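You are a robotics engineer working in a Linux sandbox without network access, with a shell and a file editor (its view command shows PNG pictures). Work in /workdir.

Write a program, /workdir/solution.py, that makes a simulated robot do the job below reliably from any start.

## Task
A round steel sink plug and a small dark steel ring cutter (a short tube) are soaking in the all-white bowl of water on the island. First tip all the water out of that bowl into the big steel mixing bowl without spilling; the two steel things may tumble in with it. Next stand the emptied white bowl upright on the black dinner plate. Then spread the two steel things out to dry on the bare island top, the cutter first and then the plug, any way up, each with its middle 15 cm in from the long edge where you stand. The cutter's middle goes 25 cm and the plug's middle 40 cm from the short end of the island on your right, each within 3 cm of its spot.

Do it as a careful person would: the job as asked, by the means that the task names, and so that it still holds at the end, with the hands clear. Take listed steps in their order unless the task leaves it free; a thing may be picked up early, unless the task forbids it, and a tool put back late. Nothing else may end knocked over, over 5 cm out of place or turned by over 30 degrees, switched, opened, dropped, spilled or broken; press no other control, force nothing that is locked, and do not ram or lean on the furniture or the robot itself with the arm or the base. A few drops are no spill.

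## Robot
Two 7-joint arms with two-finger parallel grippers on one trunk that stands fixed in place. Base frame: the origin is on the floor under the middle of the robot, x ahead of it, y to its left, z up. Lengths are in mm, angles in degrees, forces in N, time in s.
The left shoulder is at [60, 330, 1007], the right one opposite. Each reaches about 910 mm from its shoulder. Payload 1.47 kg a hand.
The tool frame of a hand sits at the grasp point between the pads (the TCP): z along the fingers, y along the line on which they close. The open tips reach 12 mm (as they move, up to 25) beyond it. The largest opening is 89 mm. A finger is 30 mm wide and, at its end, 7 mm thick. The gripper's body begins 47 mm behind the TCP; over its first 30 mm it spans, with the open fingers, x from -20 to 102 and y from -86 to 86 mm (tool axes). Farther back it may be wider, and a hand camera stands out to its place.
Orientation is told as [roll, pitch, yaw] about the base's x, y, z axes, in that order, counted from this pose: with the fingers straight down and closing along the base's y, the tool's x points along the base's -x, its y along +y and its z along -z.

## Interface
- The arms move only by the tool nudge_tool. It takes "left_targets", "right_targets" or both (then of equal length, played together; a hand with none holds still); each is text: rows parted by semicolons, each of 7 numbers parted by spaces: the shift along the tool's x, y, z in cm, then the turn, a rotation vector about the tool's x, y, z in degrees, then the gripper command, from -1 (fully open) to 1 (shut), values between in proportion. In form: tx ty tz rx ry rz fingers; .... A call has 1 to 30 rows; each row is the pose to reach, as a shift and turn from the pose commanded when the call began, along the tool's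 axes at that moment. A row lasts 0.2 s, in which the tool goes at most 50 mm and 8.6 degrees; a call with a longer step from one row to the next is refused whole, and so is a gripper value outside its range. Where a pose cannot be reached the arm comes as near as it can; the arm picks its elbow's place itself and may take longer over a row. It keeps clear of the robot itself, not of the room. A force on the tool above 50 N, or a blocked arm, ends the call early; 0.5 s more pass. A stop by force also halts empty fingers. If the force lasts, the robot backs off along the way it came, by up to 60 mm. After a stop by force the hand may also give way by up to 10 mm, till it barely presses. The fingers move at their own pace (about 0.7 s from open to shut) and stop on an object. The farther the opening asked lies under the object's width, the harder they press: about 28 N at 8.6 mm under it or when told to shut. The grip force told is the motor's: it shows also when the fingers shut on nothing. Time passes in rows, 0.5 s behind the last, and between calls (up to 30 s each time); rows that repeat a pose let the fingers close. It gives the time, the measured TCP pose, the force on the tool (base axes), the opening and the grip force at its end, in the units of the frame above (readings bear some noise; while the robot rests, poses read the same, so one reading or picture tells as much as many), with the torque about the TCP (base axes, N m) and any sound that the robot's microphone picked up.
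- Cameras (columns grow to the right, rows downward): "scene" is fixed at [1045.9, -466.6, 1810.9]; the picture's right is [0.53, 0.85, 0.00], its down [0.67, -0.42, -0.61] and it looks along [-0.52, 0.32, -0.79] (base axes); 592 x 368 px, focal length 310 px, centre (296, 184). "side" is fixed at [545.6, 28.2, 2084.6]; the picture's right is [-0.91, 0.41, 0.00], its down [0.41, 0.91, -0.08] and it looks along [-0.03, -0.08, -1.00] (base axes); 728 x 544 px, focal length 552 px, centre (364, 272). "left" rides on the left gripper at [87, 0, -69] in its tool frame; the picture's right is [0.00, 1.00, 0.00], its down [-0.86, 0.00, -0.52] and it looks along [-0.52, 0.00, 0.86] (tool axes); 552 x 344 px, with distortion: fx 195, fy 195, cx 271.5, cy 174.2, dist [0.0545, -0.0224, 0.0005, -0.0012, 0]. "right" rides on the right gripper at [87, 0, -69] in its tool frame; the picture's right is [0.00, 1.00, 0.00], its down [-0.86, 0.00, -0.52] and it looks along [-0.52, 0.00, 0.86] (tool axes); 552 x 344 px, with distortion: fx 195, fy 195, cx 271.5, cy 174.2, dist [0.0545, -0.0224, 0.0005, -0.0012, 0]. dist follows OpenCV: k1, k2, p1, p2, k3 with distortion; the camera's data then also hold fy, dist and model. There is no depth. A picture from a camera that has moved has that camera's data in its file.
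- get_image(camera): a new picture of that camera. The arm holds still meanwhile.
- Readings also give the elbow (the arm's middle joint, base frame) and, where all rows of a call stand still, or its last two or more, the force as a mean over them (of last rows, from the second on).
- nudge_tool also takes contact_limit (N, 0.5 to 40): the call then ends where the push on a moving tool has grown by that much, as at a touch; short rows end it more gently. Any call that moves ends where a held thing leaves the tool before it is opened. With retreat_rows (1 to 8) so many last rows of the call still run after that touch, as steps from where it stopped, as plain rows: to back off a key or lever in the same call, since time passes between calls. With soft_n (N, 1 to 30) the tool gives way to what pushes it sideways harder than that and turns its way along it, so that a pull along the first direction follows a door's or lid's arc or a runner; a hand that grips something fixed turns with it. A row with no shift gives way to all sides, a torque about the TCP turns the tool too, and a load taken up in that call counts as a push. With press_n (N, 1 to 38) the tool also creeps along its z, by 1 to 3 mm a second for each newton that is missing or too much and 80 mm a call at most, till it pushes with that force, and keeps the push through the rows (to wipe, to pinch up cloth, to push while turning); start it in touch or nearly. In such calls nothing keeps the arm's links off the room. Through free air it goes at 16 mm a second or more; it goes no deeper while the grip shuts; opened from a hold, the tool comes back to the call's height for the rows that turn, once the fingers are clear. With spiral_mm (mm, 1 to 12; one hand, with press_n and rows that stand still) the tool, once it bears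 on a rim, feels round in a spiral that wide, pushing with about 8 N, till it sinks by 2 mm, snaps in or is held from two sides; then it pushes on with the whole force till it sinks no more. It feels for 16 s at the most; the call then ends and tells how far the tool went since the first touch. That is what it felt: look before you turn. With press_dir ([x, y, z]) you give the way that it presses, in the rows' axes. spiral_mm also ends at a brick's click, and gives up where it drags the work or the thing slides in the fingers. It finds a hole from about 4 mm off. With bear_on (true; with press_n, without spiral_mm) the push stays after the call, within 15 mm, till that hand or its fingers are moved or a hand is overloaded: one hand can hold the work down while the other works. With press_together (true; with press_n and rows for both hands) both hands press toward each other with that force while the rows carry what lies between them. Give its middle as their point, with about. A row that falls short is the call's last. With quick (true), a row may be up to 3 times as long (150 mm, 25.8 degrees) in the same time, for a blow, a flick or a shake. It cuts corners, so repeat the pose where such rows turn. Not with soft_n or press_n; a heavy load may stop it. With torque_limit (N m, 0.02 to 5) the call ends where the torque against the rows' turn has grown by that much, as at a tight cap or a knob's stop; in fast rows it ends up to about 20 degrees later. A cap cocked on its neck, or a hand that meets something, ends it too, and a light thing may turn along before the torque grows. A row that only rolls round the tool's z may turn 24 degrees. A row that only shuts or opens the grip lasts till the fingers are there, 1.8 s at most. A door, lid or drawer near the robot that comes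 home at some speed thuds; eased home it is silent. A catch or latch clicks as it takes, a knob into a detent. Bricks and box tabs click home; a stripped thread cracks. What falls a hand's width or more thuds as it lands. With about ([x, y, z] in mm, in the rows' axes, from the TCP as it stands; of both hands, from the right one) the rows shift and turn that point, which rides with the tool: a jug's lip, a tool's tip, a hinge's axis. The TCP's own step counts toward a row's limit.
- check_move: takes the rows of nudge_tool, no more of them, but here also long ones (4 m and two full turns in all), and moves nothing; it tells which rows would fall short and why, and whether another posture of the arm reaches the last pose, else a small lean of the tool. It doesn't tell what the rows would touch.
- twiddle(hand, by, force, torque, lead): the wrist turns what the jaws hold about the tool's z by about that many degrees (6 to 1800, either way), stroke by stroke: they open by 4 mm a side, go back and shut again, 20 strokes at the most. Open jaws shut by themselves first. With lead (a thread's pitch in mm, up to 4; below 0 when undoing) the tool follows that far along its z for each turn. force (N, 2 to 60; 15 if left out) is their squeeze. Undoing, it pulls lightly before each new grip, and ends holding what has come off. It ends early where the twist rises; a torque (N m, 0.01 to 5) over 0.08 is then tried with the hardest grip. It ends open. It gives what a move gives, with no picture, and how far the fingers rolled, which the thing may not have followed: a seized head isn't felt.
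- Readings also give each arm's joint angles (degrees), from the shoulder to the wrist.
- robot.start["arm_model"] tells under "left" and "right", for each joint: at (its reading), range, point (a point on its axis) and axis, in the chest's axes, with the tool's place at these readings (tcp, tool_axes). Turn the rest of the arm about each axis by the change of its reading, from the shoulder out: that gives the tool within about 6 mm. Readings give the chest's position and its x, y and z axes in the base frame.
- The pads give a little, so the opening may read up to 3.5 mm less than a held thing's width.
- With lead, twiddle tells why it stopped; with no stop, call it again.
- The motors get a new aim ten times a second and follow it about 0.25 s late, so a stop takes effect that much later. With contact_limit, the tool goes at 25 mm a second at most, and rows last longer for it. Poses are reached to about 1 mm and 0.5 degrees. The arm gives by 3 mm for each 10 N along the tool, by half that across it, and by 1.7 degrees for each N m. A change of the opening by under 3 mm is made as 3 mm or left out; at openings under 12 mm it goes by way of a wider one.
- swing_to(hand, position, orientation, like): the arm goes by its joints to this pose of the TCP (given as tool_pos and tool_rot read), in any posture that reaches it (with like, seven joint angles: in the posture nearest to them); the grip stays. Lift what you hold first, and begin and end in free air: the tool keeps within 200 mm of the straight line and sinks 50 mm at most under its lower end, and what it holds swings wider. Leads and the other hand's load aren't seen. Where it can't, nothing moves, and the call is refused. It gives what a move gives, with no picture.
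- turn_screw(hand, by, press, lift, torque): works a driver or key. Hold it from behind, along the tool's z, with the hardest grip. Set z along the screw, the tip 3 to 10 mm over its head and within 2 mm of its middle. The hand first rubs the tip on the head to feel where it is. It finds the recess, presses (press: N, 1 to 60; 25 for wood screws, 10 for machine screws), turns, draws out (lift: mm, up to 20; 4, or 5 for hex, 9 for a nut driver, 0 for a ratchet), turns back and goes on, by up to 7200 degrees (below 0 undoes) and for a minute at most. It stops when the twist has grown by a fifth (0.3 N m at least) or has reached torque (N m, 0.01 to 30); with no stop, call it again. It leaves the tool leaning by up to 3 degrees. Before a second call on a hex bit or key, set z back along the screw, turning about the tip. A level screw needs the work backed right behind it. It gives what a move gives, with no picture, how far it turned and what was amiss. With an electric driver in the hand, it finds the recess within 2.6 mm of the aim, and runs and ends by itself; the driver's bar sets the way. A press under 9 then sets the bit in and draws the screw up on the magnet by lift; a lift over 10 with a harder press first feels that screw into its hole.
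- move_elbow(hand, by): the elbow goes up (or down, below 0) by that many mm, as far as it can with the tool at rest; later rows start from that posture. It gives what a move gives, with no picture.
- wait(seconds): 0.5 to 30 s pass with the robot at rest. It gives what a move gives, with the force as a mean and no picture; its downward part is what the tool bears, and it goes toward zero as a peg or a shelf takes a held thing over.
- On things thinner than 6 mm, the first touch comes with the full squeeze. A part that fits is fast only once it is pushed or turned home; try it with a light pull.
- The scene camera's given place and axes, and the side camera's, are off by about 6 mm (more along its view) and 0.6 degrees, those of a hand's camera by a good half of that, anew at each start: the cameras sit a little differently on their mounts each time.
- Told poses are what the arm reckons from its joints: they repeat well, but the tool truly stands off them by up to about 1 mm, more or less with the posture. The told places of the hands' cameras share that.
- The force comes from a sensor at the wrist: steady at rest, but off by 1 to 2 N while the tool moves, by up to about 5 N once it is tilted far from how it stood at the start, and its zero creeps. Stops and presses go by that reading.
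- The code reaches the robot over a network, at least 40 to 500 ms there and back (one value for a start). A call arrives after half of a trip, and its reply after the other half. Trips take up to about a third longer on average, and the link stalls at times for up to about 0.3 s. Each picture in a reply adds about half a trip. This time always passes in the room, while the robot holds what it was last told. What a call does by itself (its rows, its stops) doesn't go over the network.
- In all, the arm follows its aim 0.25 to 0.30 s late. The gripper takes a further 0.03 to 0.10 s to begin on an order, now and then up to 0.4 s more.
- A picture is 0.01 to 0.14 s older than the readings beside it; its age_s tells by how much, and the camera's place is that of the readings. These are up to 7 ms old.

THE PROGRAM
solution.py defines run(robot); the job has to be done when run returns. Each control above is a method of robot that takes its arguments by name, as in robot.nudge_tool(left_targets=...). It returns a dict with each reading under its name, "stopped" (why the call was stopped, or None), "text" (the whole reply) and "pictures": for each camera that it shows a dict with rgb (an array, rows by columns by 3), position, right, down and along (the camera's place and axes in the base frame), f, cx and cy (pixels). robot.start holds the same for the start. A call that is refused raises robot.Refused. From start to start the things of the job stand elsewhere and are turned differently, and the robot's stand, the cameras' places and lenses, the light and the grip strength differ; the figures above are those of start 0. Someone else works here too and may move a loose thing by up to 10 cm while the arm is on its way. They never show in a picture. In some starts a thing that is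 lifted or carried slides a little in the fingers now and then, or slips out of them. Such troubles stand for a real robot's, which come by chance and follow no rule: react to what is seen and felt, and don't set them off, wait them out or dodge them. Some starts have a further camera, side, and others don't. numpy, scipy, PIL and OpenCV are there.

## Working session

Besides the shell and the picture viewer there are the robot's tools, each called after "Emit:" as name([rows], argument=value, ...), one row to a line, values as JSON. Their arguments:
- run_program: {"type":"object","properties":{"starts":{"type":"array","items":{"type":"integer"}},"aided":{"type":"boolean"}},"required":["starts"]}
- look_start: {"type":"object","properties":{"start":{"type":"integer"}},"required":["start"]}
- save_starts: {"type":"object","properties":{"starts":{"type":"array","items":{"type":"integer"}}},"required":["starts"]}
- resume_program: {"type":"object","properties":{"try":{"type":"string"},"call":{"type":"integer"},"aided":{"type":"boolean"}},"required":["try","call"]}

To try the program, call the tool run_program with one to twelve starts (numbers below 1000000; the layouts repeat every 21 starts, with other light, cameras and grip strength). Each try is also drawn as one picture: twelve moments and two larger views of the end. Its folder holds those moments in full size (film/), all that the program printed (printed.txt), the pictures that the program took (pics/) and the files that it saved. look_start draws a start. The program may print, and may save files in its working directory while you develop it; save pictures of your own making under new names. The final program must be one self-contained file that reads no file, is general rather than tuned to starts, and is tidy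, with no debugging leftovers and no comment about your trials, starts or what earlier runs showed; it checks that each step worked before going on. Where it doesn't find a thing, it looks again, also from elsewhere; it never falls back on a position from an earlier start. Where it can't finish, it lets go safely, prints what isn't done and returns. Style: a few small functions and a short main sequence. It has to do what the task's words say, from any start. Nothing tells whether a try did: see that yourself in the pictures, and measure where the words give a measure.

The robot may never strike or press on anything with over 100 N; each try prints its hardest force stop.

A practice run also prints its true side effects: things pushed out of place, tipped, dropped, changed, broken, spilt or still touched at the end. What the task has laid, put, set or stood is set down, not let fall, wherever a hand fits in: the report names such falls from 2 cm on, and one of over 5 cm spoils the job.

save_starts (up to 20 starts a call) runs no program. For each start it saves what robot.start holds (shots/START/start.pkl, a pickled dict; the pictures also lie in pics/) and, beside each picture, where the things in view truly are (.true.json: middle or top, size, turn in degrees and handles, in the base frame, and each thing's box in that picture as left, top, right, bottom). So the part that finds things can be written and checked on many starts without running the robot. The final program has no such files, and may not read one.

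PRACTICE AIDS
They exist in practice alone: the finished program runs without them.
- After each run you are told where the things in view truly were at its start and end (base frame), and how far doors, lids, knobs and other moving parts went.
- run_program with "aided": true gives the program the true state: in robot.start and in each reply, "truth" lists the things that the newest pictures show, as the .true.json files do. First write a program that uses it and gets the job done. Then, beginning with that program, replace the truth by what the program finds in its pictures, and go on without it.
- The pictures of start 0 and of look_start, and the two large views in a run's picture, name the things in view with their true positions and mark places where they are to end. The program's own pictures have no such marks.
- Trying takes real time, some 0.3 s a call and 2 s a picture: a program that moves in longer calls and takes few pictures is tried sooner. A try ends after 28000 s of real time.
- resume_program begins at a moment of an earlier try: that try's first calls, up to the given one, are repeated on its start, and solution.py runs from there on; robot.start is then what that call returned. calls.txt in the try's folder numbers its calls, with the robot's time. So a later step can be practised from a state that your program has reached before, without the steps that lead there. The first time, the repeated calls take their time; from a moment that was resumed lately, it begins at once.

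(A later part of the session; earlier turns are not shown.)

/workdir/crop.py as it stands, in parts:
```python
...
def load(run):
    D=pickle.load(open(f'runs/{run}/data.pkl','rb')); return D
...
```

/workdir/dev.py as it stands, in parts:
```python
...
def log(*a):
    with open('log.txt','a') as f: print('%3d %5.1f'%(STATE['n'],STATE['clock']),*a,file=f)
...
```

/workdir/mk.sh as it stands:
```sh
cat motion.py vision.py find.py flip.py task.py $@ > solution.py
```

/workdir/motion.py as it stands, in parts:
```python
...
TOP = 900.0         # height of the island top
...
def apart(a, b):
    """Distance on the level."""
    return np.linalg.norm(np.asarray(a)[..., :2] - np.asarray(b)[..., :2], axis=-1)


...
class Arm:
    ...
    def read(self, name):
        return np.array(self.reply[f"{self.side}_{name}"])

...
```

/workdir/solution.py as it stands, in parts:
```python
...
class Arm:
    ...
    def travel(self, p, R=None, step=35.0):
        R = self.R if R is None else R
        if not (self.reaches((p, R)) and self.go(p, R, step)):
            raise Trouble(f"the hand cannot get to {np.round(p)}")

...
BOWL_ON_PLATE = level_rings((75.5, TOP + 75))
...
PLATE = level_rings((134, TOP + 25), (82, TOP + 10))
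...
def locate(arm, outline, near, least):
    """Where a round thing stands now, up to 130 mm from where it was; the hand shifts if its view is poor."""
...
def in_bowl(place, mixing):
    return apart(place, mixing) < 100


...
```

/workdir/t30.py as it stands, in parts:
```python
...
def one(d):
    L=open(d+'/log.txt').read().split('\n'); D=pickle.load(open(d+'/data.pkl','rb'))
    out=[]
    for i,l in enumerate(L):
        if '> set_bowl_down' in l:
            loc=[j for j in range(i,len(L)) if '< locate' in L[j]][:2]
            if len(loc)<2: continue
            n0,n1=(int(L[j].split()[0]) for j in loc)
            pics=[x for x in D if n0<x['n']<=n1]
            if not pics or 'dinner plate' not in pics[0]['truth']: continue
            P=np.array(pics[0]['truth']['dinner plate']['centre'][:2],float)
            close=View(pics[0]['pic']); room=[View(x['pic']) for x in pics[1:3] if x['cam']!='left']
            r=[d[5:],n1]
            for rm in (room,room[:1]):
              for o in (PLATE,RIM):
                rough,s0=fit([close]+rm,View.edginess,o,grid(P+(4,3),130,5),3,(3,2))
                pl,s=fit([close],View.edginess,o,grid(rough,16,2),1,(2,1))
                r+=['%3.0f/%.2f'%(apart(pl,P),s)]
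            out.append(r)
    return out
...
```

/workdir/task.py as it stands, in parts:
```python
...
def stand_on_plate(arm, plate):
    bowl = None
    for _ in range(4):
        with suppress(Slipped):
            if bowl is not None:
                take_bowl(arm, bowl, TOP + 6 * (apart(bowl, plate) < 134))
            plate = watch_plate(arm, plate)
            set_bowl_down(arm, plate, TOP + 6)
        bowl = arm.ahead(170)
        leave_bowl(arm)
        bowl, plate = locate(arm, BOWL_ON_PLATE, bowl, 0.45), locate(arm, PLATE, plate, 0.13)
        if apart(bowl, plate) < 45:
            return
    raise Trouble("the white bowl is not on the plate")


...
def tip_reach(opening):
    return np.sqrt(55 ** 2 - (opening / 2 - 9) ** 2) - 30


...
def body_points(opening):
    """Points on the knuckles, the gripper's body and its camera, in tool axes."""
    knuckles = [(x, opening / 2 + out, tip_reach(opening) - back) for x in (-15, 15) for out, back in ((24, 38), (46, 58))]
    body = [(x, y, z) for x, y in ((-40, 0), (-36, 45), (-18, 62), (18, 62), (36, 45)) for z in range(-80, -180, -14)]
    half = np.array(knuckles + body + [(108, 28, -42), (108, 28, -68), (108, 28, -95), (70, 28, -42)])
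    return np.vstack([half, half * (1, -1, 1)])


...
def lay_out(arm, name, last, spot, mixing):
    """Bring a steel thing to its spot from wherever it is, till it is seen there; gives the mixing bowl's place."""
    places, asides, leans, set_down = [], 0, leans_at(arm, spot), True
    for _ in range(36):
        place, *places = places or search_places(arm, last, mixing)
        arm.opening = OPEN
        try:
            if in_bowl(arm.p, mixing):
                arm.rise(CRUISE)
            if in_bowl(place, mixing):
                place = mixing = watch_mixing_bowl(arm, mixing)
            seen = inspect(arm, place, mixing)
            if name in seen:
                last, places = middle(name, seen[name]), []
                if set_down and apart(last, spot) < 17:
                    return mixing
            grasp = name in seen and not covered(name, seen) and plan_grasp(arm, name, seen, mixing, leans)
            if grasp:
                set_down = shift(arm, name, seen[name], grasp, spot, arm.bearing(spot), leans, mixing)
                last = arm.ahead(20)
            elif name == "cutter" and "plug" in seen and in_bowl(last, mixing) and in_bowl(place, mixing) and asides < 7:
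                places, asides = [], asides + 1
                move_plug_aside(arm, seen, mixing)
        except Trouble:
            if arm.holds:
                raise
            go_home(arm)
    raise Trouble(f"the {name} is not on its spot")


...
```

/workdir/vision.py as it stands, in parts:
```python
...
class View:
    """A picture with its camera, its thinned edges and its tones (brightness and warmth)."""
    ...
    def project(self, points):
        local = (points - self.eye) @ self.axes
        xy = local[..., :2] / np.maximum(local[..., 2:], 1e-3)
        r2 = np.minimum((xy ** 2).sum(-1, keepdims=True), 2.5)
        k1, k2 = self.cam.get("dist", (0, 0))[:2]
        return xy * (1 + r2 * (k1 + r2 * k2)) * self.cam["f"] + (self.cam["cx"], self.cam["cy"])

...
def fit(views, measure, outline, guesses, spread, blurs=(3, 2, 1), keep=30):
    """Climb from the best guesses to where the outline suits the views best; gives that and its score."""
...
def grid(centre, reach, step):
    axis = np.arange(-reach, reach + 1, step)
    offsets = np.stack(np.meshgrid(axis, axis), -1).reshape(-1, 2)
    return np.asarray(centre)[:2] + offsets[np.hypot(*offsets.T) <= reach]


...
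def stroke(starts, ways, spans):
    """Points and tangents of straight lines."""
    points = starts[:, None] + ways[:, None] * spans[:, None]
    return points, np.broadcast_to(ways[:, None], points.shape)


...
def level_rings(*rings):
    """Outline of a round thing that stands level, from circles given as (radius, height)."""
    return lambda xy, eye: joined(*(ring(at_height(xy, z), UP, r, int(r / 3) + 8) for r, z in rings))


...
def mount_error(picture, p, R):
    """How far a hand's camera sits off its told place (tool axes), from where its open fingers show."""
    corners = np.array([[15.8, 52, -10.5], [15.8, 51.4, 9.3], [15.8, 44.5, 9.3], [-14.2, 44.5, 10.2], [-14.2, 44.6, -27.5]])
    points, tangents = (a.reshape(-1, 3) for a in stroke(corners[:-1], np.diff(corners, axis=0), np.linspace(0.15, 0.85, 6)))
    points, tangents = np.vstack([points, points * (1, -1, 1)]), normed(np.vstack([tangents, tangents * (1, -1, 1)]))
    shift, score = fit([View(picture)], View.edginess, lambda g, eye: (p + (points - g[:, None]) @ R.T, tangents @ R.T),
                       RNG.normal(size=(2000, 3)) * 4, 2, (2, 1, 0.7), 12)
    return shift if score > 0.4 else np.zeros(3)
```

```bash
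cd /workdir && cat > t31.py <<'E'
import pickle,numpy as np
exec(open('motion.py').read()+open('vision.py').read()+open('find.py').read())
D=pickle.load(open('runs/025_start48/data.pkl','rb'))
pics=[x for x in D if 97<x['n']<=99]
ims=[]
for x in pics:
    print(x['n'],x['cam'],{k:v['centre'] for k,v in x['truth'].items()})
    v=View(x['pic']); im=cv2.resize(x['pic']['rgb'][...,::-1].copy(),None,fx=2,fy=2,interpolation=cv2.INTER_CUBIC)
    for c,col in (((780,0),(0,255,0)),((823,11),(0,0,255))):
        for p in v.project(level_rings((134,TOP+25))(np.array([c],float),v.eye)[0])[0]: cv2.circle(im,tuple(int(a) for a in 2*p),1,col,-1)
    ims.append(im[:688,:1104])
cv2.imwrite('v/a.png',np.vstack(ims))
E
python3 t31.py; grep -n "P\[" runs/025_start48/log.txt | tail -3 | cut -c1-250; cat runs/025_start48/printed.txt | head; ls runs/025_start48
```

```text
98 left {'cereal bowl': [499.0, 402.0, 1092.0], 'steel mixing bowl': [495.0, 421.0, 962.0], 'dinner plate': [780.0, 0.0, 912.0], 'dark steel cookie cutter': [571.0, 44.0, 1087.0], 'plug': [509.0, 429.0, 928.0]}
99 scene {'cereal bowl': [499.0, 402.0, 1092.0], 'steel mixing bowl': [495.0, 421.0, 962.0], 'dinner plate': [780.0, 0.0, 912.0], 'dark steel cookie cutter': [571.0, 44.0, 1087.0], 'plug': [509.0, 429.0, 928.0]}
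230:210 397.8 < go_home None W[499, 402, 1092]/1 M[495, 421, 962]/0 P[780, 0, 912]/0 C[470, -106, 910]/90 G[480, 41, 913]/0
231:210 397.8 < let_go None W[499, 402, 1092]/1 M[495, 421, 962]/0 P[780, 0, 912]/0 C[470, -106, 910]/90 G[480, 41, 913]/0
232:210 397.8 END W[499, 402, 1092]/1 M[495, 421, 962]/0 P[780, 0, 912]/0 C[470, -106, 910]/90 G[480, 41, 913]/0
calls.txt
data.pkl
film
film.png
log.txt
pics
printed.txt
solution.py
```

View /workdir/v/a.png

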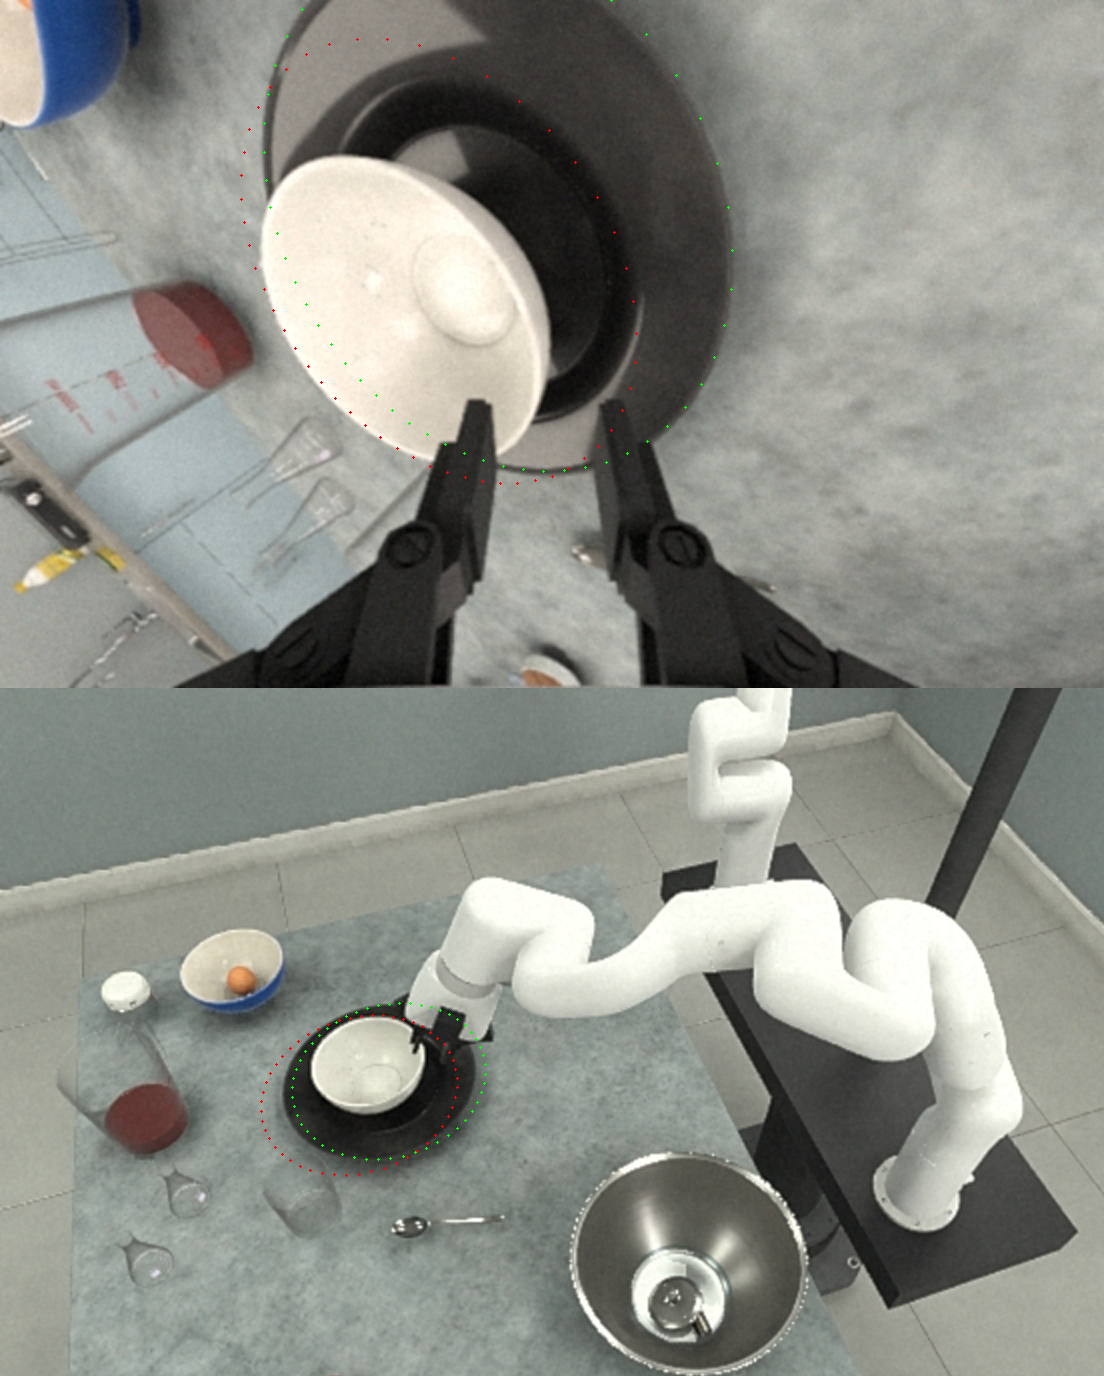

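```bash
cd /workdir && sed -i "s/pl,s=fit(\[close\],View.edginess,o,grid(rough,16,2),1,(2,1))/pl,s=fit([close],View.edginess,o,np.vstack([grid(rough,16,2),grid(P+(4,3),16,2)]),1,(2,1))/" t30.py && sed -i "s/02\[1-9\]/02[2-9]/" t30.py && time python3 t30.py
```

```text
022_start11 113   3/0.23   2/0.35   3/0.23   2/0.35
022_start22 64  10/0.24  10/0.35  10/0.24  10/0.35
022_start24 64   5/0.26   4/0.38   4/0.26   4/0.38
022_start25 64   8/0.24   8/0.36   8/0.24   8/0.37
022_start26 67   5/0.20   5/0.33   5/0.20   5/0.33
022_start53 113   4/0.18   1/0.26   4/0.18   5/0.27
023_start27 64   1/0.24   1/0.38   1/0.24   1/0.38
023_start28 64   5/0.24   2/0.37   5/0.24   2/0.37
023_start29 66   4/0.26   4/0.36   4/0.26   4/0.36
023_start30 66   4/0.23   4/0.36   3/0.23   4/0.36
023_start31 64   1/0.22   1/0.33   1/0.22   2/0.33
023_start33 65   4/0.21   4/0.36   4/0.21   4/0.36
023_start34 64   9/0.26   5/0.24   9/0.26   5/0.24
023_start35 64   6/0.26   6/0.36   6/0.26   6/0.36
023_start36 66   5/0.21   5/0.30   5/0.21   5/0.30
023_start53 131   2/0.19   2/0.28   2/0.19   2/0.28
024_start30 66   5/0.23   4/0.36   5/0.23   4/0.36
024_start33 65   3/0.21   3/0.34   3/0.21   3/0.34
024_start37 64   1/0.22   1/0.33   1/0.22   1/0.33
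024_start38 65   5/0.23   3/0.34   5/0.23   3/0.34
024_start39 64   5/0.22   5/0.38   5/0.22   5/0.38
024_start40 67   6/0.20   9/0.30   6/0.20   9/0.30
024_start41 66   3/0.18   3/0.28   3/0.18   3/0.28
024_start42 64   8/0.25   8/0.33   8/0.25   8/0.33
024_start43 64   3/0.22   3/0.33   3/0.22   3/0.33
024_start44 65   3/0.26   5/0.41   3/0.26   5/0.41
025_start46 70   4/0.25   4/0.42   4/0.25   4/0.42
025_start47 68   7/0.20   7/0.26   7/0.20   7/0.26
025_start48 74   3/0.50   3/0.75   3/0.50   3/0.75
025_start48 99  45/0.26  49/0.33  45/0.26  49/0.33
025_start54 61   2/0.41   2/0.67   2/0.41   2/0.67
025_start74 132   3/0.20   2/0.27   3/0.20   2/0.27
026_start49 60  10/0.37  10/0.52  14/0.37  10/0.52
026_start49 85   5/0.18   6/0.25   5/0.18   7/0.25
real	0m35.986s
user	1m7.475s
sys	0m1.709s
```

```bash
cd /workdir && cat > t32.py <<'E'
import glob,pickle,re,sys,numpy as np
exec(open('motion.py').read()+open('vision.py').read()+open('find.py').read())
np.set_printoptions(suppress=True,precision=1,linewidth=200)
from multiprocessing import Pool
RIM=level_rings((134,TOP+25))
def one(d):
    L=open(d+'/log.txt').read().split('\n'); D=pickle.load(open(d+'/data.pkl','rb'))
    out=[]
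    for i,l in enumerate(L):
        if '> set_bowl_down' in l:
            loc=[j for j in range(i,len(L)) if '< locate' in L[j]][:2]
            if len(loc)<2: continue
            n0,n1=(int(L[j].split()[0]) for j in loc)
            pics=[x for x in D if n0<x['n']<=n1]
            if not pics or 'dinner plate' not in pics[0]['truth']: continue
            P=np.array(pics[0]['truth']['dinner plate']['centre'][:2],float)
            close=View(pics[0]['pic']); room=[View(x['pic']) for x in pics[1:3] if x['cam']!='left']
            r=[d[5:],n1]
            for rm in (room,room[:1],[]):
                rough,s0=fit([close]+rm,View.darkness,RIM,grid(P+(4,3),130,5),3,(4,3,2))
                r+=['%3.0f/%.2f'%(apart(rough,P),s0)]
            out.append(r)
    return out
R=sum(Pool(4).map(one,[p[:-9] for p in sorted(glob.glob('runs/02[2-9]_*/data.pkl'))]),[])
for r in R: print(*r)
E
time python3 t32.py
```

```text
022_start11 113 134/0.11 118/0.12  87/0.22
022_start22 64 130/0.08 117/0.09 121/0.20
022_start24 64 114/0.07 114/0.11  82/0.17
022_start25 64 124/0.11 116/0.15  93/0.23
022_start26 67 129/0.11  89/0.11  89/0.24
022_start53 113  75/0.10  75/0.11  75/0.25
023_start27 64 128/0.10  88/0.12  88/0.25
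023_start28 64 142/0.09 117/0.12  89/0.25
023_start29 66 103/0.08  71/0.13  80/0.22
023_start30 66 143/0.11  99/0.14  98/0.24
023_start31 64 129/0.09 120/0.09  79/0.24
023_start33 65  93/0.08  81/0.12  79/0.28
023_start34 64  86/0.11  86/0.18  86/0.26
023_start35 64  68/0.07  79/0.07  80/0.22
023_start36 66 108/0.11 108/0.16  85/0.23
023_start53 131  77/0.10  78/0.11  78/0.25
024_start30 66 144/0.11  95/0.13  94/0.23
024_start33 65  96/0.09  97/0.12  81/0.28
024_start37 64 122/0.08 124/0.11 111/0.19
024_start38 65 132/0.10 111/0.12  87/0.23
024_start39 64  84/0.11  84/0.15  87/0.25
024_start40 67  90/0.08  84/0.12  86/0.26
024_start41 66  88/0.09  87/0.11  86/0.26
024_start42 64  77/0.09  77/0.13  77/0.27
024_start43 64  90/0.09 115/0.13  84/0.25
024_start44 65 121/0.06  71/0.11  70/0.15
025_start46 70  89/0.14  89/0.14  89/0.26
025_start47 68  89/0.13  89/0.13  83/0.25
025_start48 74  79/0.10  79/0.10 135/0.19
025_start48 99 105/0.15 106/0.15  90/0.26
025_start54 61  76/0.09  76/0.09  76/0.24
025_start74 132  97/0.11  97/0.11  97/0.24
026_start49 60 108/0.06 108/0.06 136/0.14
026_start49 85  98/0.11  97/0.11  81/0.25
real	0m19.082s
user	0m35.310s
sys	0m1.439s
```

```bash
cd /workdir && sed -i "s/View.darkness,RIM/M,RIM/" t32.py && sed -i "s/^def one(d):/def M(v,o,b):\n    x,y=v.beside(o,b); return np.tanh(np.nan_to_num(y-x)@(1.4,0)).mean(-1)\ndef one(d):/" t32.py && time python3 t32.py
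```

```text
022_start11 113   1/0.34   7/0.27  36/0.14
022_start22 64   9/0.27  30/0.14  38/0.15
022_start24 64   6/0.24  35/0.21  41/0.16
022_start25 64  12/0.41  17/0.33   7/0.22
022_start26 67   1/0.43   1/0.36  28/0.12
022_start53 113   3/0.34  22/0.28   2/0.21
023_start27 64   7/0.45   9/0.37   4/0.13
023_start28 64  10/0.32  12/0.36  40/0.13
023_start29 66   5/0.33   8/0.26   3/0.20
023_start30 66   4/0.36   6/0.23  44/0.13
023_start31 64   2/0.46   4/0.41   2/0.20
023_start33 65   3/0.33  17/0.32   4/0.24
023_start34 64   4/0.39   5/0.31   6/0.19
023_start35 64   4/0.28  15/0.17   5/0.22
023_start36 66   6/0.31  15/0.28   2/0.14
023_start53 131   3/0.35  22/0.29   2/0.21
024_start30 66   4/0.35   6/0.23  42/0.14
024_start33 65   2/0.33  17/0.33   3/0.23
024_start37 64   5/0.44   7/0.35  35/0.13
024_start38 65   8/0.34  10/0.37  39/0.16
024_start39 64   3/0.42   4/0.34   5/0.23
024_start40 67   5/0.27  25/0.25   9/0.23
024_start41 66   5/0.27  20/0.27   5/0.19
024_start42 64   2/0.40   5/0.36  31/0.18
024_start43 64  12/0.40  14/0.28   4/0.19
024_start44 65  11/0.34  12/0.39   3/0.24
025_start46 70   3/0.40   3/0.40   3/0.23
025_start47 68  14/0.38  14/0.38   4/0.18
025_start48 74   5/0.46   5/0.46   5/0.33
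025_start48 99  13/0.32  13/0.32   3/0.20
025_start54 61   3/0.41   3/0.41   3/0.31
025_start74 132  13/0.17  13/0.17  35/0.16
026_start49 60   8/0.50   8/0.50  13/0.48
026_start49 85   3/0.28   3/0.28   3/0.21
real	0m18.658s
user	0m35.253s
sys	0m1.320s
```

```bash
cd /workdir && python3 - <<'E'
import re
def sub(f,a,b):
    s=open(f).read(); assert s.count(a)==1,(f,a); open(f,'w').write(s.replace(a,b))
sub('task.py','''        bowl, plate = locate(arm, BOWL_ON_PLATE, bowl, 0.45), locate(arm, PLATE, plate, 0.13)
        if apart(bowl, plate) < 45:
            return
''','''        for _ in range(2):
            bowl, plate = locate(arm, BOWL_ON_PLATE, bowl, 0.45), locate(arm, PLATE, plate, 0.13)
            if apart(bowl, plate) < 45:
                return
            arm.travel(arm.p - 60 * arm.R[:, 2])
''')
sub('task.py','''    knuckles = [(x, opening / 2 + out, tip_reach(opening) - back) for x in (-15, 15) for out, back in ((24, 38), (46, 58))]
''','''    knuckles = [(x, opening / 2 + out, tip_reach(opening) - back)
                for x in (-15, 15) for out, back in ((24, 38), (46, 58))]
''')
sub('task.py','''            elif name == "cutter" and "plug" in seen and in_bowl(last, mixing) and in_bowl(place, mixing) and asides < 7:
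''','''            elif name == "cutter" and "plug" in seen and asides < 7 and in_bowl([last[:2], place], mixing).all():
''')
sub('vision.py','''    corners = np.array([[15.8, 52, -10.5], [15.8, 51.4, 9.3], [15.8, 44.5, 9.3], [-14.2, 44.5, 10.2], [-14.2, 44.6, -27.5]])
    points, tangents = (a.reshape(-1, 3) for a in stroke(corners[:-1], np.diff(corners, axis=0), np.linspace(0.15, 0.85, 6)))
''','''    corners = np.array([[15.8, 52, -10.5], [15.8, 51.4, 9.3], [15.8, 44.5, 9.3],
                        [-14.2, 44.5, 10.2], [-14.2, 44.6, -27.5]])
    finger = stroke(corners[:-1], np.diff(corners, axis=0), np.linspace(0.15, 0.85, 6))
    points, tangents = (part.reshape(-1, 3) for part in finger)
''')
E
sh mk.sh; awk 'length>120{print FILENAME": "FNR": "length}' solution.py; python3 - <<'E'
import ast,re
s=open('/workdir/solution.py').read(); t=ast.parse(s)
names=[n.name for n in ast.walk(t) if isinstance(n,(ast.FunctionDef,ast.ClassDef))]+[x.id for n in t.body if isinstance(n,ast.Assign) for x in n.targets]
for n in names:
    if len(re.findall(r'\b'+n+r'\b',s))<2: print('unused',n)
E
python3 -m pyflakes solution.py 2>&1 | head; wc solution.py
```

```text
unused run
python3.13: No module named pyflakes
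  976  5758 43774 solution.py
```

Emit:
run_program(starts=[1000,1001,1002,1003,1004,1005,1006,1007,1008,1009,1010])

```text
start 1000: the program ran to its end; ended at 458 s after 236 calls; force stops 0; side effects: none; picture: runs/027_start1000/film.png
truly, at the start (base frame, mm): cereal bowl middle [560.0, -30.0, 934.0], turned -90.0 degrees; steel mixing bowl middle [482.0, 345.0, 962.0], turned -1.0 degrees; dinner plate middle [780.0, -100.0, 912.0], turned -90.0 degrees; dark steel cookie cutter middle [560.0, -52.0, 930.0], turned -90.0 degrees; concrete island top top [764.0, 630.0, 900.0], turned -90.0 degrees; plug middle [560.0, -30.0, 921.0], turned -90.0 degrees
truly, at the end (base frame, mm): cereal bowl middle [777.0, -96.0, 940.0], turned -82.0 degrees; steel mixing bowl middle [483.0, 344.0, 962.0], turned -1.0 degrees; dinner plate middle [780.0, -100.0, 912.0], turned -90.0 degrees; dark steel cookie cutter middle [482.0, -218.0, 910.0], turned -142.0 degrees; concrete island top top [764.0, 630.0, 900.0], turned -90.0 degrees; plug middle [480.0, -66.0, 913.0], turned 137.0 degrees
truly, parts that move: top right island unit pan drawer slides from 0 (shut) to 685 (open) mm: 0 at the start, 0 to 0 on the way, 0 at the end; middle right island unit pan drawer slides from 0 (shut) to 685 (open) mm: 0 at the start, 0 to 0 on the way, 0 at the end; right middle island unit door turns from 0 (shut) to 108 (open) degrees: 0 at the start, 0 to 0 on the way, 0 at the end

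start 1001: the program ran to its end; ended at 328 s after 212 calls; force stops 0; side effects: none; picture: runs/027_start1001/film.png
truly, at the start (base frame, mm): cereal bowl middle [610.0, 20.0, 934.0], turned -90.0 degrees; steel mixing bowl middle [529.0, 355.0, 962.0], turned 78.0 degrees; dinner plate middle [830.0, -50.0, 912.0], turned -90.0 degrees; dark steel cookie cutter middle [610.0, -2.0, 930.0], turned -90.0 degrees; concrete island top top [814.0, 680.0, 900.0], turned -90.0 degrees; plug middle [610.0, 20.0, 921.0], turned -90.0 degrees
truly, at the end (base frame, mm): cereal bowl middle [824.0, -41.0, 940.0], turned -86.0 degrees; steel mixing bowl middle [528.0, 355.0, 962.0], turned 77.0 degrees; dinner plate middle [830.0, -50.0, 912.0], turned -90.0 degrees; dark steel cookie cutter middle [528.0, -154.0, 910.0], turned -46.0 degrees; concrete island top top [814.0, 680.0, 900.0], turned -90.0 degrees; plug middle [534.0, -7.0, 913.0], turned 90.0 degrees
truly, parts that move: top right island unit pan drawer slides from 0 (shut) to 685 (open) mm: 0 at the start, 0 to 0 on the way, 0 at the end; middle right island unit pan drawer slides from 0 (shut) to 685 (open) mm: 0 at the start, 0 to 0 on the way, 0 at the end

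start 1002: the program ran to its end; ended at 369 s after 218 calls; force stops 0; side effects: none; picture: runs/027_start1002/film.png
truly, at the start (base frame, mm): cereal bowl middle [610.0, 20.0, 934.0], turned -90.0 degrees; steel mixing bowl middle [568.0, 498.0, 962.0], turned 28.0 degrees; dinner plate middle [830.0, -50.0, 912.0], turned -90.0 degrees; dark steel cookie cutter middle [610.0, -2.0, 930.0], turned -90.0 degrees; concrete island top top [814.0, 680.0, 900.0], turned -90.0 degrees; plug middle [610.0, 20.0, 921.0], turned -90.0 degrees
truly, at the end (base frame, mm): cereal bowl middle [828.0, -45.0, 940.0], turned -87.0 degrees; steel mixing bowl middle [568.0, 498.0, 962.0], turned 28.0 degrees; dinner plate middle [830.0, -50.0, 912.0], turned -90.0 degrees; dark steel cookie cutter middle [526.0, -158.0, 910.0], turned 44.0 degrees; concrete island top top [814.0, 680.0, 900.0], turned -90.0 degrees; plug middle [528.0, -9.0, 913.0], turned 158.0 degrees
truly, parts that move: top right island unit pan drawer slides from 0 (shut) to 685 (open) mm: 0 at the start, 0 to 0 on the way, 0 at the end; middle right island unit pan drawer slides from 0 (shut) to 685 (open) mm: 0 at the start, 0 to 0 on the way, 0 at the end; right middle island unit door turns from 0 (shut) to 108 (open) degrees: 0 at the start, 0 to 0 on the way, 0 at the end

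start 1003: the program ran to its end; ended at 1005 s after 749 calls; force stops 0; side effects: none; picture: runs/027_start1003/film.png
truly, at the start (base frame, mm): cereal bowl middle [610.0, 70.0, 934.0], turned -90.0 degrees; steel mixing bowl middle [513.0, 365.0, 962.0], turned 68.0 degrees; dinner plate middle [830.0, 0.0, 912.0], turned -90.0 degrees; dark steel cookie cutter middle [610.0, 48.0, 930.0], turned -90.0 degrees; concrete island top top [814.0, 730.0, 900.0], turned -90.0 degrees; plug middle [610.0, 70.0, 921.0], turned -90.0 degrees
truly, at the end (base frame, mm): cereal bowl middle [827.0, 6.0, 940.0], turned -93.0 degrees; steel mixing bowl middle [526.0, 358.0, 962.0], turned 74.0 degrees; dinner plate middle [830.0, 0.0, 912.0], turned -90.0 degrees; dark steel cookie cutter middle [538.0, -104.0, 910.0], turned -134.0 degrees; concrete island top top [814.0, 730.0, 900.0], turned -90.0 degrees; plug middle [831.0, 501.0, 913.0], turned -176.0 degrees
truly, parts that move: top right island unit pan drawer slides from 0 (shut) to 685 (open) mm: 0 at the start, 0 to 0 on the way, 0 at the end; middle right island unit pan drawer slides from 0 (shut) to 685 (open) mm: 0 at the start, 0 to 0 on the way, 0 at the end
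Stopped: the plug is not on its spot. Not done: lay out the plug.

start 1004: the program ran to its end; ended at 340 s after 217 calls; force stops 0; side effects: none; picture: runs/027_start1004/film.png
truly, at the start (base frame, mm): cereal bowl middle [560.0, -30.0, 934.0], turned -90.0 degrees; steel mixing bowl middle [473.0, 389.0, 962.0], turned 152.0 degrees; dinner plate middle [780.0, -100.0, 912.0], turned -90.0 degrees; dark steel cookie cutter middle [560.0, -52.0, 930.0], turned -90.0 degrees; concrete island top top [764.0, 630.0, 900.0], turned -90.0 degrees; plug middle [560.0, -30.0, 921.0], turned -90.0 degrees
truly, at the end (base frame, mm): cereal bowl middle [775.0, -94.0, 940.0], turned -85.0 degrees; steel mixing bowl middle [473.0, 389.0, 962.0], turned 152.0 degrees; dinner plate middle [780.0, -100.0, 912.0], turned -90.0 degrees; dark steel cookie cutter middle [478.0, -209.0, 910.0], turned -53.0 degrees; plug middle [481.0, -62.0, 913.0], turned 25.0 degrees
truly, parts that move: top right island unit pan drawer slides from 0 (shut) to 685 (open) mm: 0 at the start, 0 to 0 on the way, 0 at the end; middle right island unit pan drawer slides from 0 (shut) to 685 (open) mm: 0 at the start, 0 to 0 on the way, 0 at the end; right middle island unit door turns from 0 (shut) to 108 (open) degrees: 0 at the start, 0 to 0 on the way, 0 at the end

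start 1005: the program ran to its end; ended at 396 s after 215 calls; force stops 0; side effects: none; picture: runs/027_start1005/film.png
truly, at the start (base frame, mm): cereal bowl middle [560.0, 70.0, 934.0], turned -90.0 degrees; steel mixing bowl middle [489.0, 327.0, 962.0], turned -99.0 degrees; dinner plate middle [780.0, 0.0, 912.0], turned -90.0 degrees; dark steel cookie cutter middle [560.0, 48.0, 930.0], turned -90.0 degrees; concrete island top top [764.0, 730.0, 900.0], turned -90.0 degrees; plug middle [560.0, 70.0, 921.0], turned -90.0 degrees
truly, at the end (base frame, mm): cereal bowl middle [790.0, -2.0, 940.0], turned -87.0 degrees; steel mixing bowl middle [489.0, 327.0, 962.0], turned -99.0 degrees; dinner plate middle [780.0, 0.0, 912.0], turned -90.0 degrees; dark steel cookie cutter middle [483.0, -117.0, 910.0], turned -137.0 degrees; concrete island top top [764.0, 730.0, 900.0], turned -90.0 degrees; plug middle [483.0, 37.0, 913.0], turned -53.0 degrees
truly, parts that move: top right island unit pan drawer slides from 0 (shut) to 685 (open) mm: 0 at the start, 0 to 0 on the way, 0 at the end; middle right island unit pan drawer slides from 0 (shut) to 685 (open) mm: 0 at the start, 0 to 0 on the way, 0 at the end

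start 1006: the program ran to its end; ended at 284 s after 175 calls; force stops 0; side effects: none; picture: runs/027_start1006/film.png
truly, at the start (base frame, mm): cereal bowl middle [560.0, -30.0, 934.0], turned -90.0 degrees; steel mixing bowl middle [483.0, 255.0, 962.0], turned 177.0 degrees; dinner plate middle [780.0, -100.0, 912.0], turned -90.0 degrees; dark steel cookie cutter middle [560.0, -52.0, 930.0], turned -90.0 degrees; concrete island top top [764.0, 630.0, 900.0], turned -90.0 degrees; plug middle [560.0, -30.0, 921.0], turned -90.0 degrees
truly, at the end (base frame, mm): cereal bowl middle [778.0, -93.0, 940.0], turned -82.0 degrees; steel mixing bowl middle [483.0, 256.0, 962.0], turned 177.0 degrees; dinner plate middle [780.0, -100.0, 912.0], turned -90.0 degrees; dark steel cookie cutter middle [479.0, -208.0, 910.0], turned -52.0 degrees; concrete island top top [764.0, 630.0, 900.0], turned -90.0 degrees; plug middle [478.0, -61.0, 913.0], turned -31.0 degrees
truly, parts that move: top right island unit pan drawer slides from 0 (shut) to 685 (open) mm: 0 at the start, 0 to 0 on the way, 0 at the end; middle right island unit pan drawer slides from 0 (shut) to 685 (open) mm: 0 at the start, 0 to 0 on the way, 0 at the end

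start 1007: the program ran to its end; ended at 438 s after 241 calls; force stops 0; side effects: none; picture: runs/027_start1007/film.png
truly, at the start (base frame, mm): cereal bowl middle [560.0, 20.0, 934.0], turned -90.0 degrees; steel mixing bowl middle [474.0, 460.0, 962.0], turned -84.0 degrees; dinner plate middle [780.0, -50.0, 912.0], turned -90.0 degrees; dark steel cookie cutter middle [560.0, -2.0, 930.0], turned -90.0 degrees; concrete island top top [764.0, 680.0, 900.0], turned -90.0 degrees; plug middle [560.0, 20.0, 921.0], turned -90.0 degrees
truly, at the end (base frame, mm): cereal bowl middle [787.0, -48.0, 940.0], turned -86.0 degrees; steel mixing bowl middle [474.0, 460.0, 962.0], turned -84.0 degrees; dinner plate middle [780.0, -50.0, 912.0], turned -90.0 degrees; dark steel cookie cutter middle [482.0, -159.0, 910.0], turned 41.0 degrees; concrete island top top [764.0, 680.0, 900.0], turned -90.0 degrees; plug middle [481.0, -9.0, 913.0], turned -3.0 degrees
truly, parts that move: top right island unit pan drawer slides from 0 (shut) to 685 (open) mm: 0 at the start, 0 to 0 on the way, 0 at the end; middle right island unit pan drawer slides from 0 (shut) to 685 (open) mm: 0 at the start, 0 to 0 on the way, 0 at the end; right middle island unit door turns from 0 (shut) to 108 (open) degrees: 0 at the start, 0 to 0 on the way, 0 at the end

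start 1008: the program ran to its end; ended at 377 s after 216 calls; force stops 0; side effects: none; picture: runs/027_start1008/film.png
truly, at the start (base frame, mm): cereal bowl middle [610.0, -30.0, 934.0], turned -90.0 degrees; steel mixing bowl middle [516.0, 305.0, 962.0], turned -73.0 degrees; dinner plate middle [830.0, -100.0, 912.0], turned -90.0 degrees; dark steel cookie cutter middle [610.0, -52.0, 930.0], turned -90.0 degrees; concrete island top top [814.0, 630.0, 900.0], turned -90.0 degrees; plug middle [610.0, -30.0, 921.0], turned -90.0 degrees
truly, at the end (base frame, mm): cereal bowl middle [820.0, -89.0, 940.0], turned -85.0 degrees; steel mixing bowl middle [518.0, 305.0, 962.0], turned -73.0 degrees; dinner plate middle [830.0, -100.0, 912.0], turned -90.0 degrees; dark steel cookie cutter middle [530.0, -214.0, 915.0], turned 29.0 degrees; concrete island top top [814.0, 630.0, 900.0], turned -90.0 degrees; plug middle [532.0, -60.0, 913.0], turned -9.0 degrees
truly, parts that move: top right island unit pan drawer slides from 0 (shut) to 685 (open) mm: 0 at the start, 0 to 0 on the way, 0 at the end; middle right island unit pan drawer slides from 0 (shut) to 685 (open) mm: 0 at the start, 0 to 0 on the way, 0 at the end

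start 1009: the program ran to its end; ended at 285 s after 178 calls; force stops 0; side effects: none; picture: runs/027_start1009/film.png
truly, at the start (base frame, mm): cereal bowl middle [610.0, 20.0, 934.0], turned -90.0 degrees; steel mixing bowl middle [545.0, 312.0, 962.0], turned 96.0 degrees; dinner plate middle [830.0, -50.0, 912.0], turned -90.0 degrees; dark steel cookie cutter middle [610.0, -2.0, 930.0], turned -90.0 degrees; concrete island top top [814.0, 680.0, 900.0], turned -90.0 degrees; plug middle [610.0, 20.0, 921.0], turned -90.0 degrees
truly, at the end (base frame, mm): cereal bowl middle [830.0, -44.0, 940.0], turned -88.0 degrees; steel mixing bowl middle [545.0, 313.0, 962.0], turned 96.0 degrees; dinner plate middle [830.0, -50.0, 912.0], turned -90.0 degrees; dark steel cookie cutter middle [535.0, -165.0, 910.0], turned -136.0 degrees; plug middle [532.0, -11.0, 913.0], turned 0.0 degrees
truly, parts that move: top right island unit pan drawer slides from 0 (shut) to 685 (open) mm: 0 at the start, 0 to 0 on the way, 0 at the end; middle right island unit pan drawer slides from 0 (shut) to 685 (open) mm: 0 at the start, 0 to 0 on the way, 0 at the end

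start 1010: the program ran to its end; ended at 333 s after 176 calls; force stops 0; side effects: none; picture: runs/027_start1010/film.png
truly, at the start (base frame, mm): cereal bowl middle [610.0, 70.0, 934.0], turned -90.0 degrees; steel mixing bowl middle [535.0, 370.0, 962.0], turned 106.0 degrees; dinner plate middle [737.0, -166.0, 912.0], turned 92.0 degrees; dark steel cookie cutter middle [610.0, 48.0, 930.0], turned -90.0 degrees; concrete island top top [814.0, 730.0, 900.0], turned -90.0 degrees; plug middle [610.0, 70.0, 921.0], turned -90.0 degrees
truly, at the end (base frame, mm): cereal bowl middle [731.0, -163.0, 940.0], turned -101.0 degrees; steel mixing bowl middle [535.0, 371.0, 962.0], turned 106.0 degrees; dinner plate middle [737.0, -166.0, 912.0], turned 92.0 degrees; dark steel cookie cutter middle [529.0, -117.0, 915.0], turned 134.0 degrees; concrete island top top [814.0, 730.0, 900.0], turned -90.0 degrees; plug middle [533.0, 31.0, 913.0], turned 95.0 degrees
truly, parts that move: top right island unit pan drawer slides from 0 (shut) to 685 (open) mm: 0 at the start, 0 to 0 on the way, 0 at the end; middle right island unit pan drawer slides from 0 (shut) to 685 (open) mm: 0 at the start, 0 to 0 on the way, 0 at the end
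```

View /workdir/runs/027_start1003/film.png

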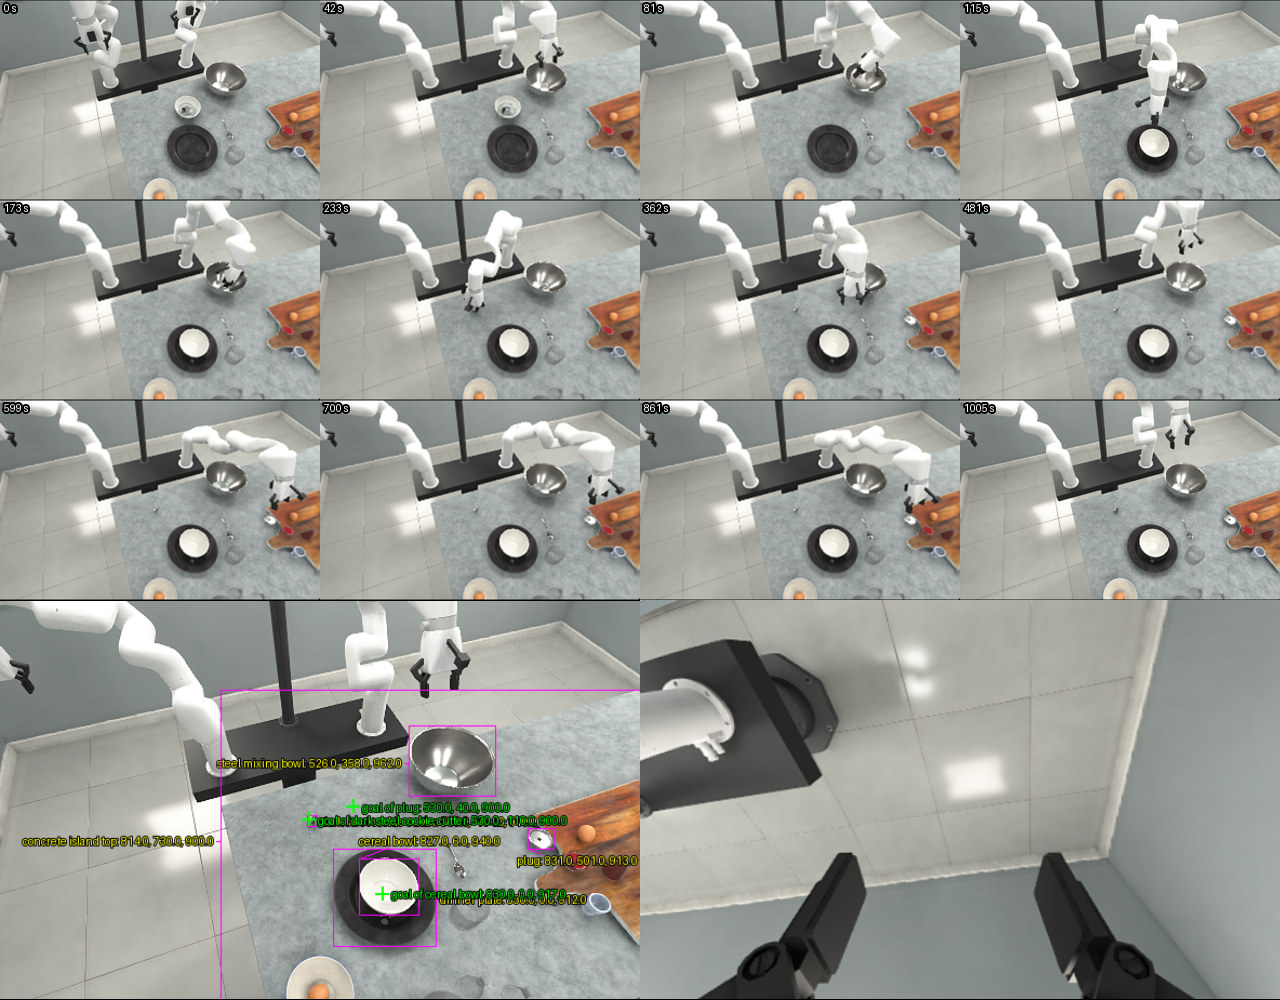

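```bash
cd /workdir; sed -n '60,330p' runs/027_start1003/calls.txt | grep -v check_move | cut -c1-130 | head -150; ls runs/027_start1003/pics | wc -l
```

```text
60 115.1 s get_image
61 115.3 s get_image
62 115.7 s get_image
63 115.8 s get_image
64 116.0 s get_image
66 118.2 s nudge_tool
68 124.9 s nudge_tool
69 126.5 s nudge_tool
70 126.5 s get_image
71 126.7 s get_image
72 126.8 s get_image
74 129.1 s nudge_tool
76 130.5 s nudge_tool
77 130.6 s get_image
78 131.8 s nudge_tool
79 131.9 s get_image
80 133.4 s nudge_tool
81 133.5 s get_image
84 140.2 s nudge_tool
86 146.4 s nudge_tool
87 150.6 s nudge_tool
88 154.2 s nudge_tool
89 155.2 s nudge_tool
90 157.2 s nudge_tool
92 159.5 s nudge_tool
94 162.8 s nudge_tool
96 165.2 s nudge_tool
98 166.1 s nudge_tool
99 169.7 s nudge_tool
100 170.7 s nudge_tool
102 172.7 s nudge_tool
104 174.6 s nudge_tool
106 181.3 s nudge_tool
107 182.1 s nudge_tool
108 182.1 s get_image
109 182.2 s get_image
110 182.4 s get_image
112 184.4 s nudge_tool
114 185.7 s nudge_tool
115 185.7 s get_image
116 187.8 s nudge_tool
117 187.9 s get_image
118 190.1 s nudge_tool
119 190.4 s get_image
122 196.9 s nudge_tool
124 202.0 s nudge_tool
125 206.8 s nudge_tool
126 210.7 s nudge_tool
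127 211.5 s nudge_tool
128 212.5 s nudge_tool
129 214.7 s nudge_tool
131 217.2 s nudge_tool
133 221.6 s nudge_tool
135 224.1 s nudge_tool
137 228.2 s nudge_tool
138 232.4 s nudge_tool
139 233.4 s nudge_tool
141 235.4 s nudge_tool
143 237.3 s nudge_tool
145 239.7 s nudge_tool
147 240.5 s nudge_tool
148 240.6 s get_image
149 241.8 s nudge_tool
150 241.9 s get_image
151 244.2 s nudge_tool
152 244.2 s get_image
154 249.7 s nudge_tool
156 254.9 s nudge_tool
157 255.0 s get_image
158 255.1 s get_image
159 255.2 s get_image
161 257.4 s nudge_tool
163 258.7 s nudge_tool
164 258.8 s get_image
165 260.1 s nudge_tool
166 260.1 s get_image
167 261.6 s nudge_tool
168 261.6 s get_image
171 267.7 s nudge_tool
173 274.4 s nudge_tool
174 276.6 s nudge_tool
175 281.1 s nudge_tool
176 284.5 s nudge_tool
177 285.5 s nudge_tool
178 287.5 s nudge_tool
180 289.9 s nudge_tool
182 295.4 s nudge_tool
184 296.9 s nudge_tool
186 298.2 s nudge_tool
188 300.4 s nudge_tool
190 301.3 s nudge_tool
191 301.4 s get_image
192 303.5 s nudge_tool
193 303.5 s get_image
194 305.8 s nudge_tool
195 305.9 s get_image
197 310.4 s nudge_tool
199 311.9 s nudge_tool
201 312.7 s nudge_tool
202 312.8 s get_image
203 314.1 s nudge_tool
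204 314.1 s get_image
205 315.6 s nudge_tool
206 315.6 s get_image
208 321.4 s nudge_tool
210 323.3 s nudge_tool
212 324.2 s nudge_tool
213 324.2 s get_image
214 325.5 s nudge_tool
215 325.6 s get_image
216 327.8 s nudge_tool
217 327.9 s get_image
219 332.8 s nudge_tool
221 335.3 s nudge_tool
223 336.3 s nudge_tool
224 336.4 s get_image
225 338.4 s nudge_tool
226 338.5 s get_image
227 340.1 s nudge_tool
228 340.2 s get_image
230 344.9 s nudge_tool
232 347.9 s nudge_tool
234 348.8 s nudge_tool
235 348.9 s get_image
236 350.1 s nudge_tool
237 350.2 s get_image
238 351.7 s nudge_tool
239 351.7 s get_image
241 356.4 s nudge_tool
243 360.3 s nudge_tool
245 361.2 s nudge_tool
246 361.2 s get_image
247 362.5 s nudge_tool
248 362.6 s get_image
249 364.8 s nudge_tool
250 364.9 s get_image
252 369.9 s nudge_tool
254 373.7 s nudge_tool
256 375.4 s nudge_tool
257 375.4 s get_image
258 376.7 s nudge_tool
259 376.8 s get_image
260 378.2 s nudge_tool
261 378.3 s get_image
263 383.6 s nudge_tool
265 388.3 s nudge_tool
267 389.3 s nudge_tool
268 389.4 s get_image
269 390.7 s nudge_tool
270 390.7 s get_image
312
```

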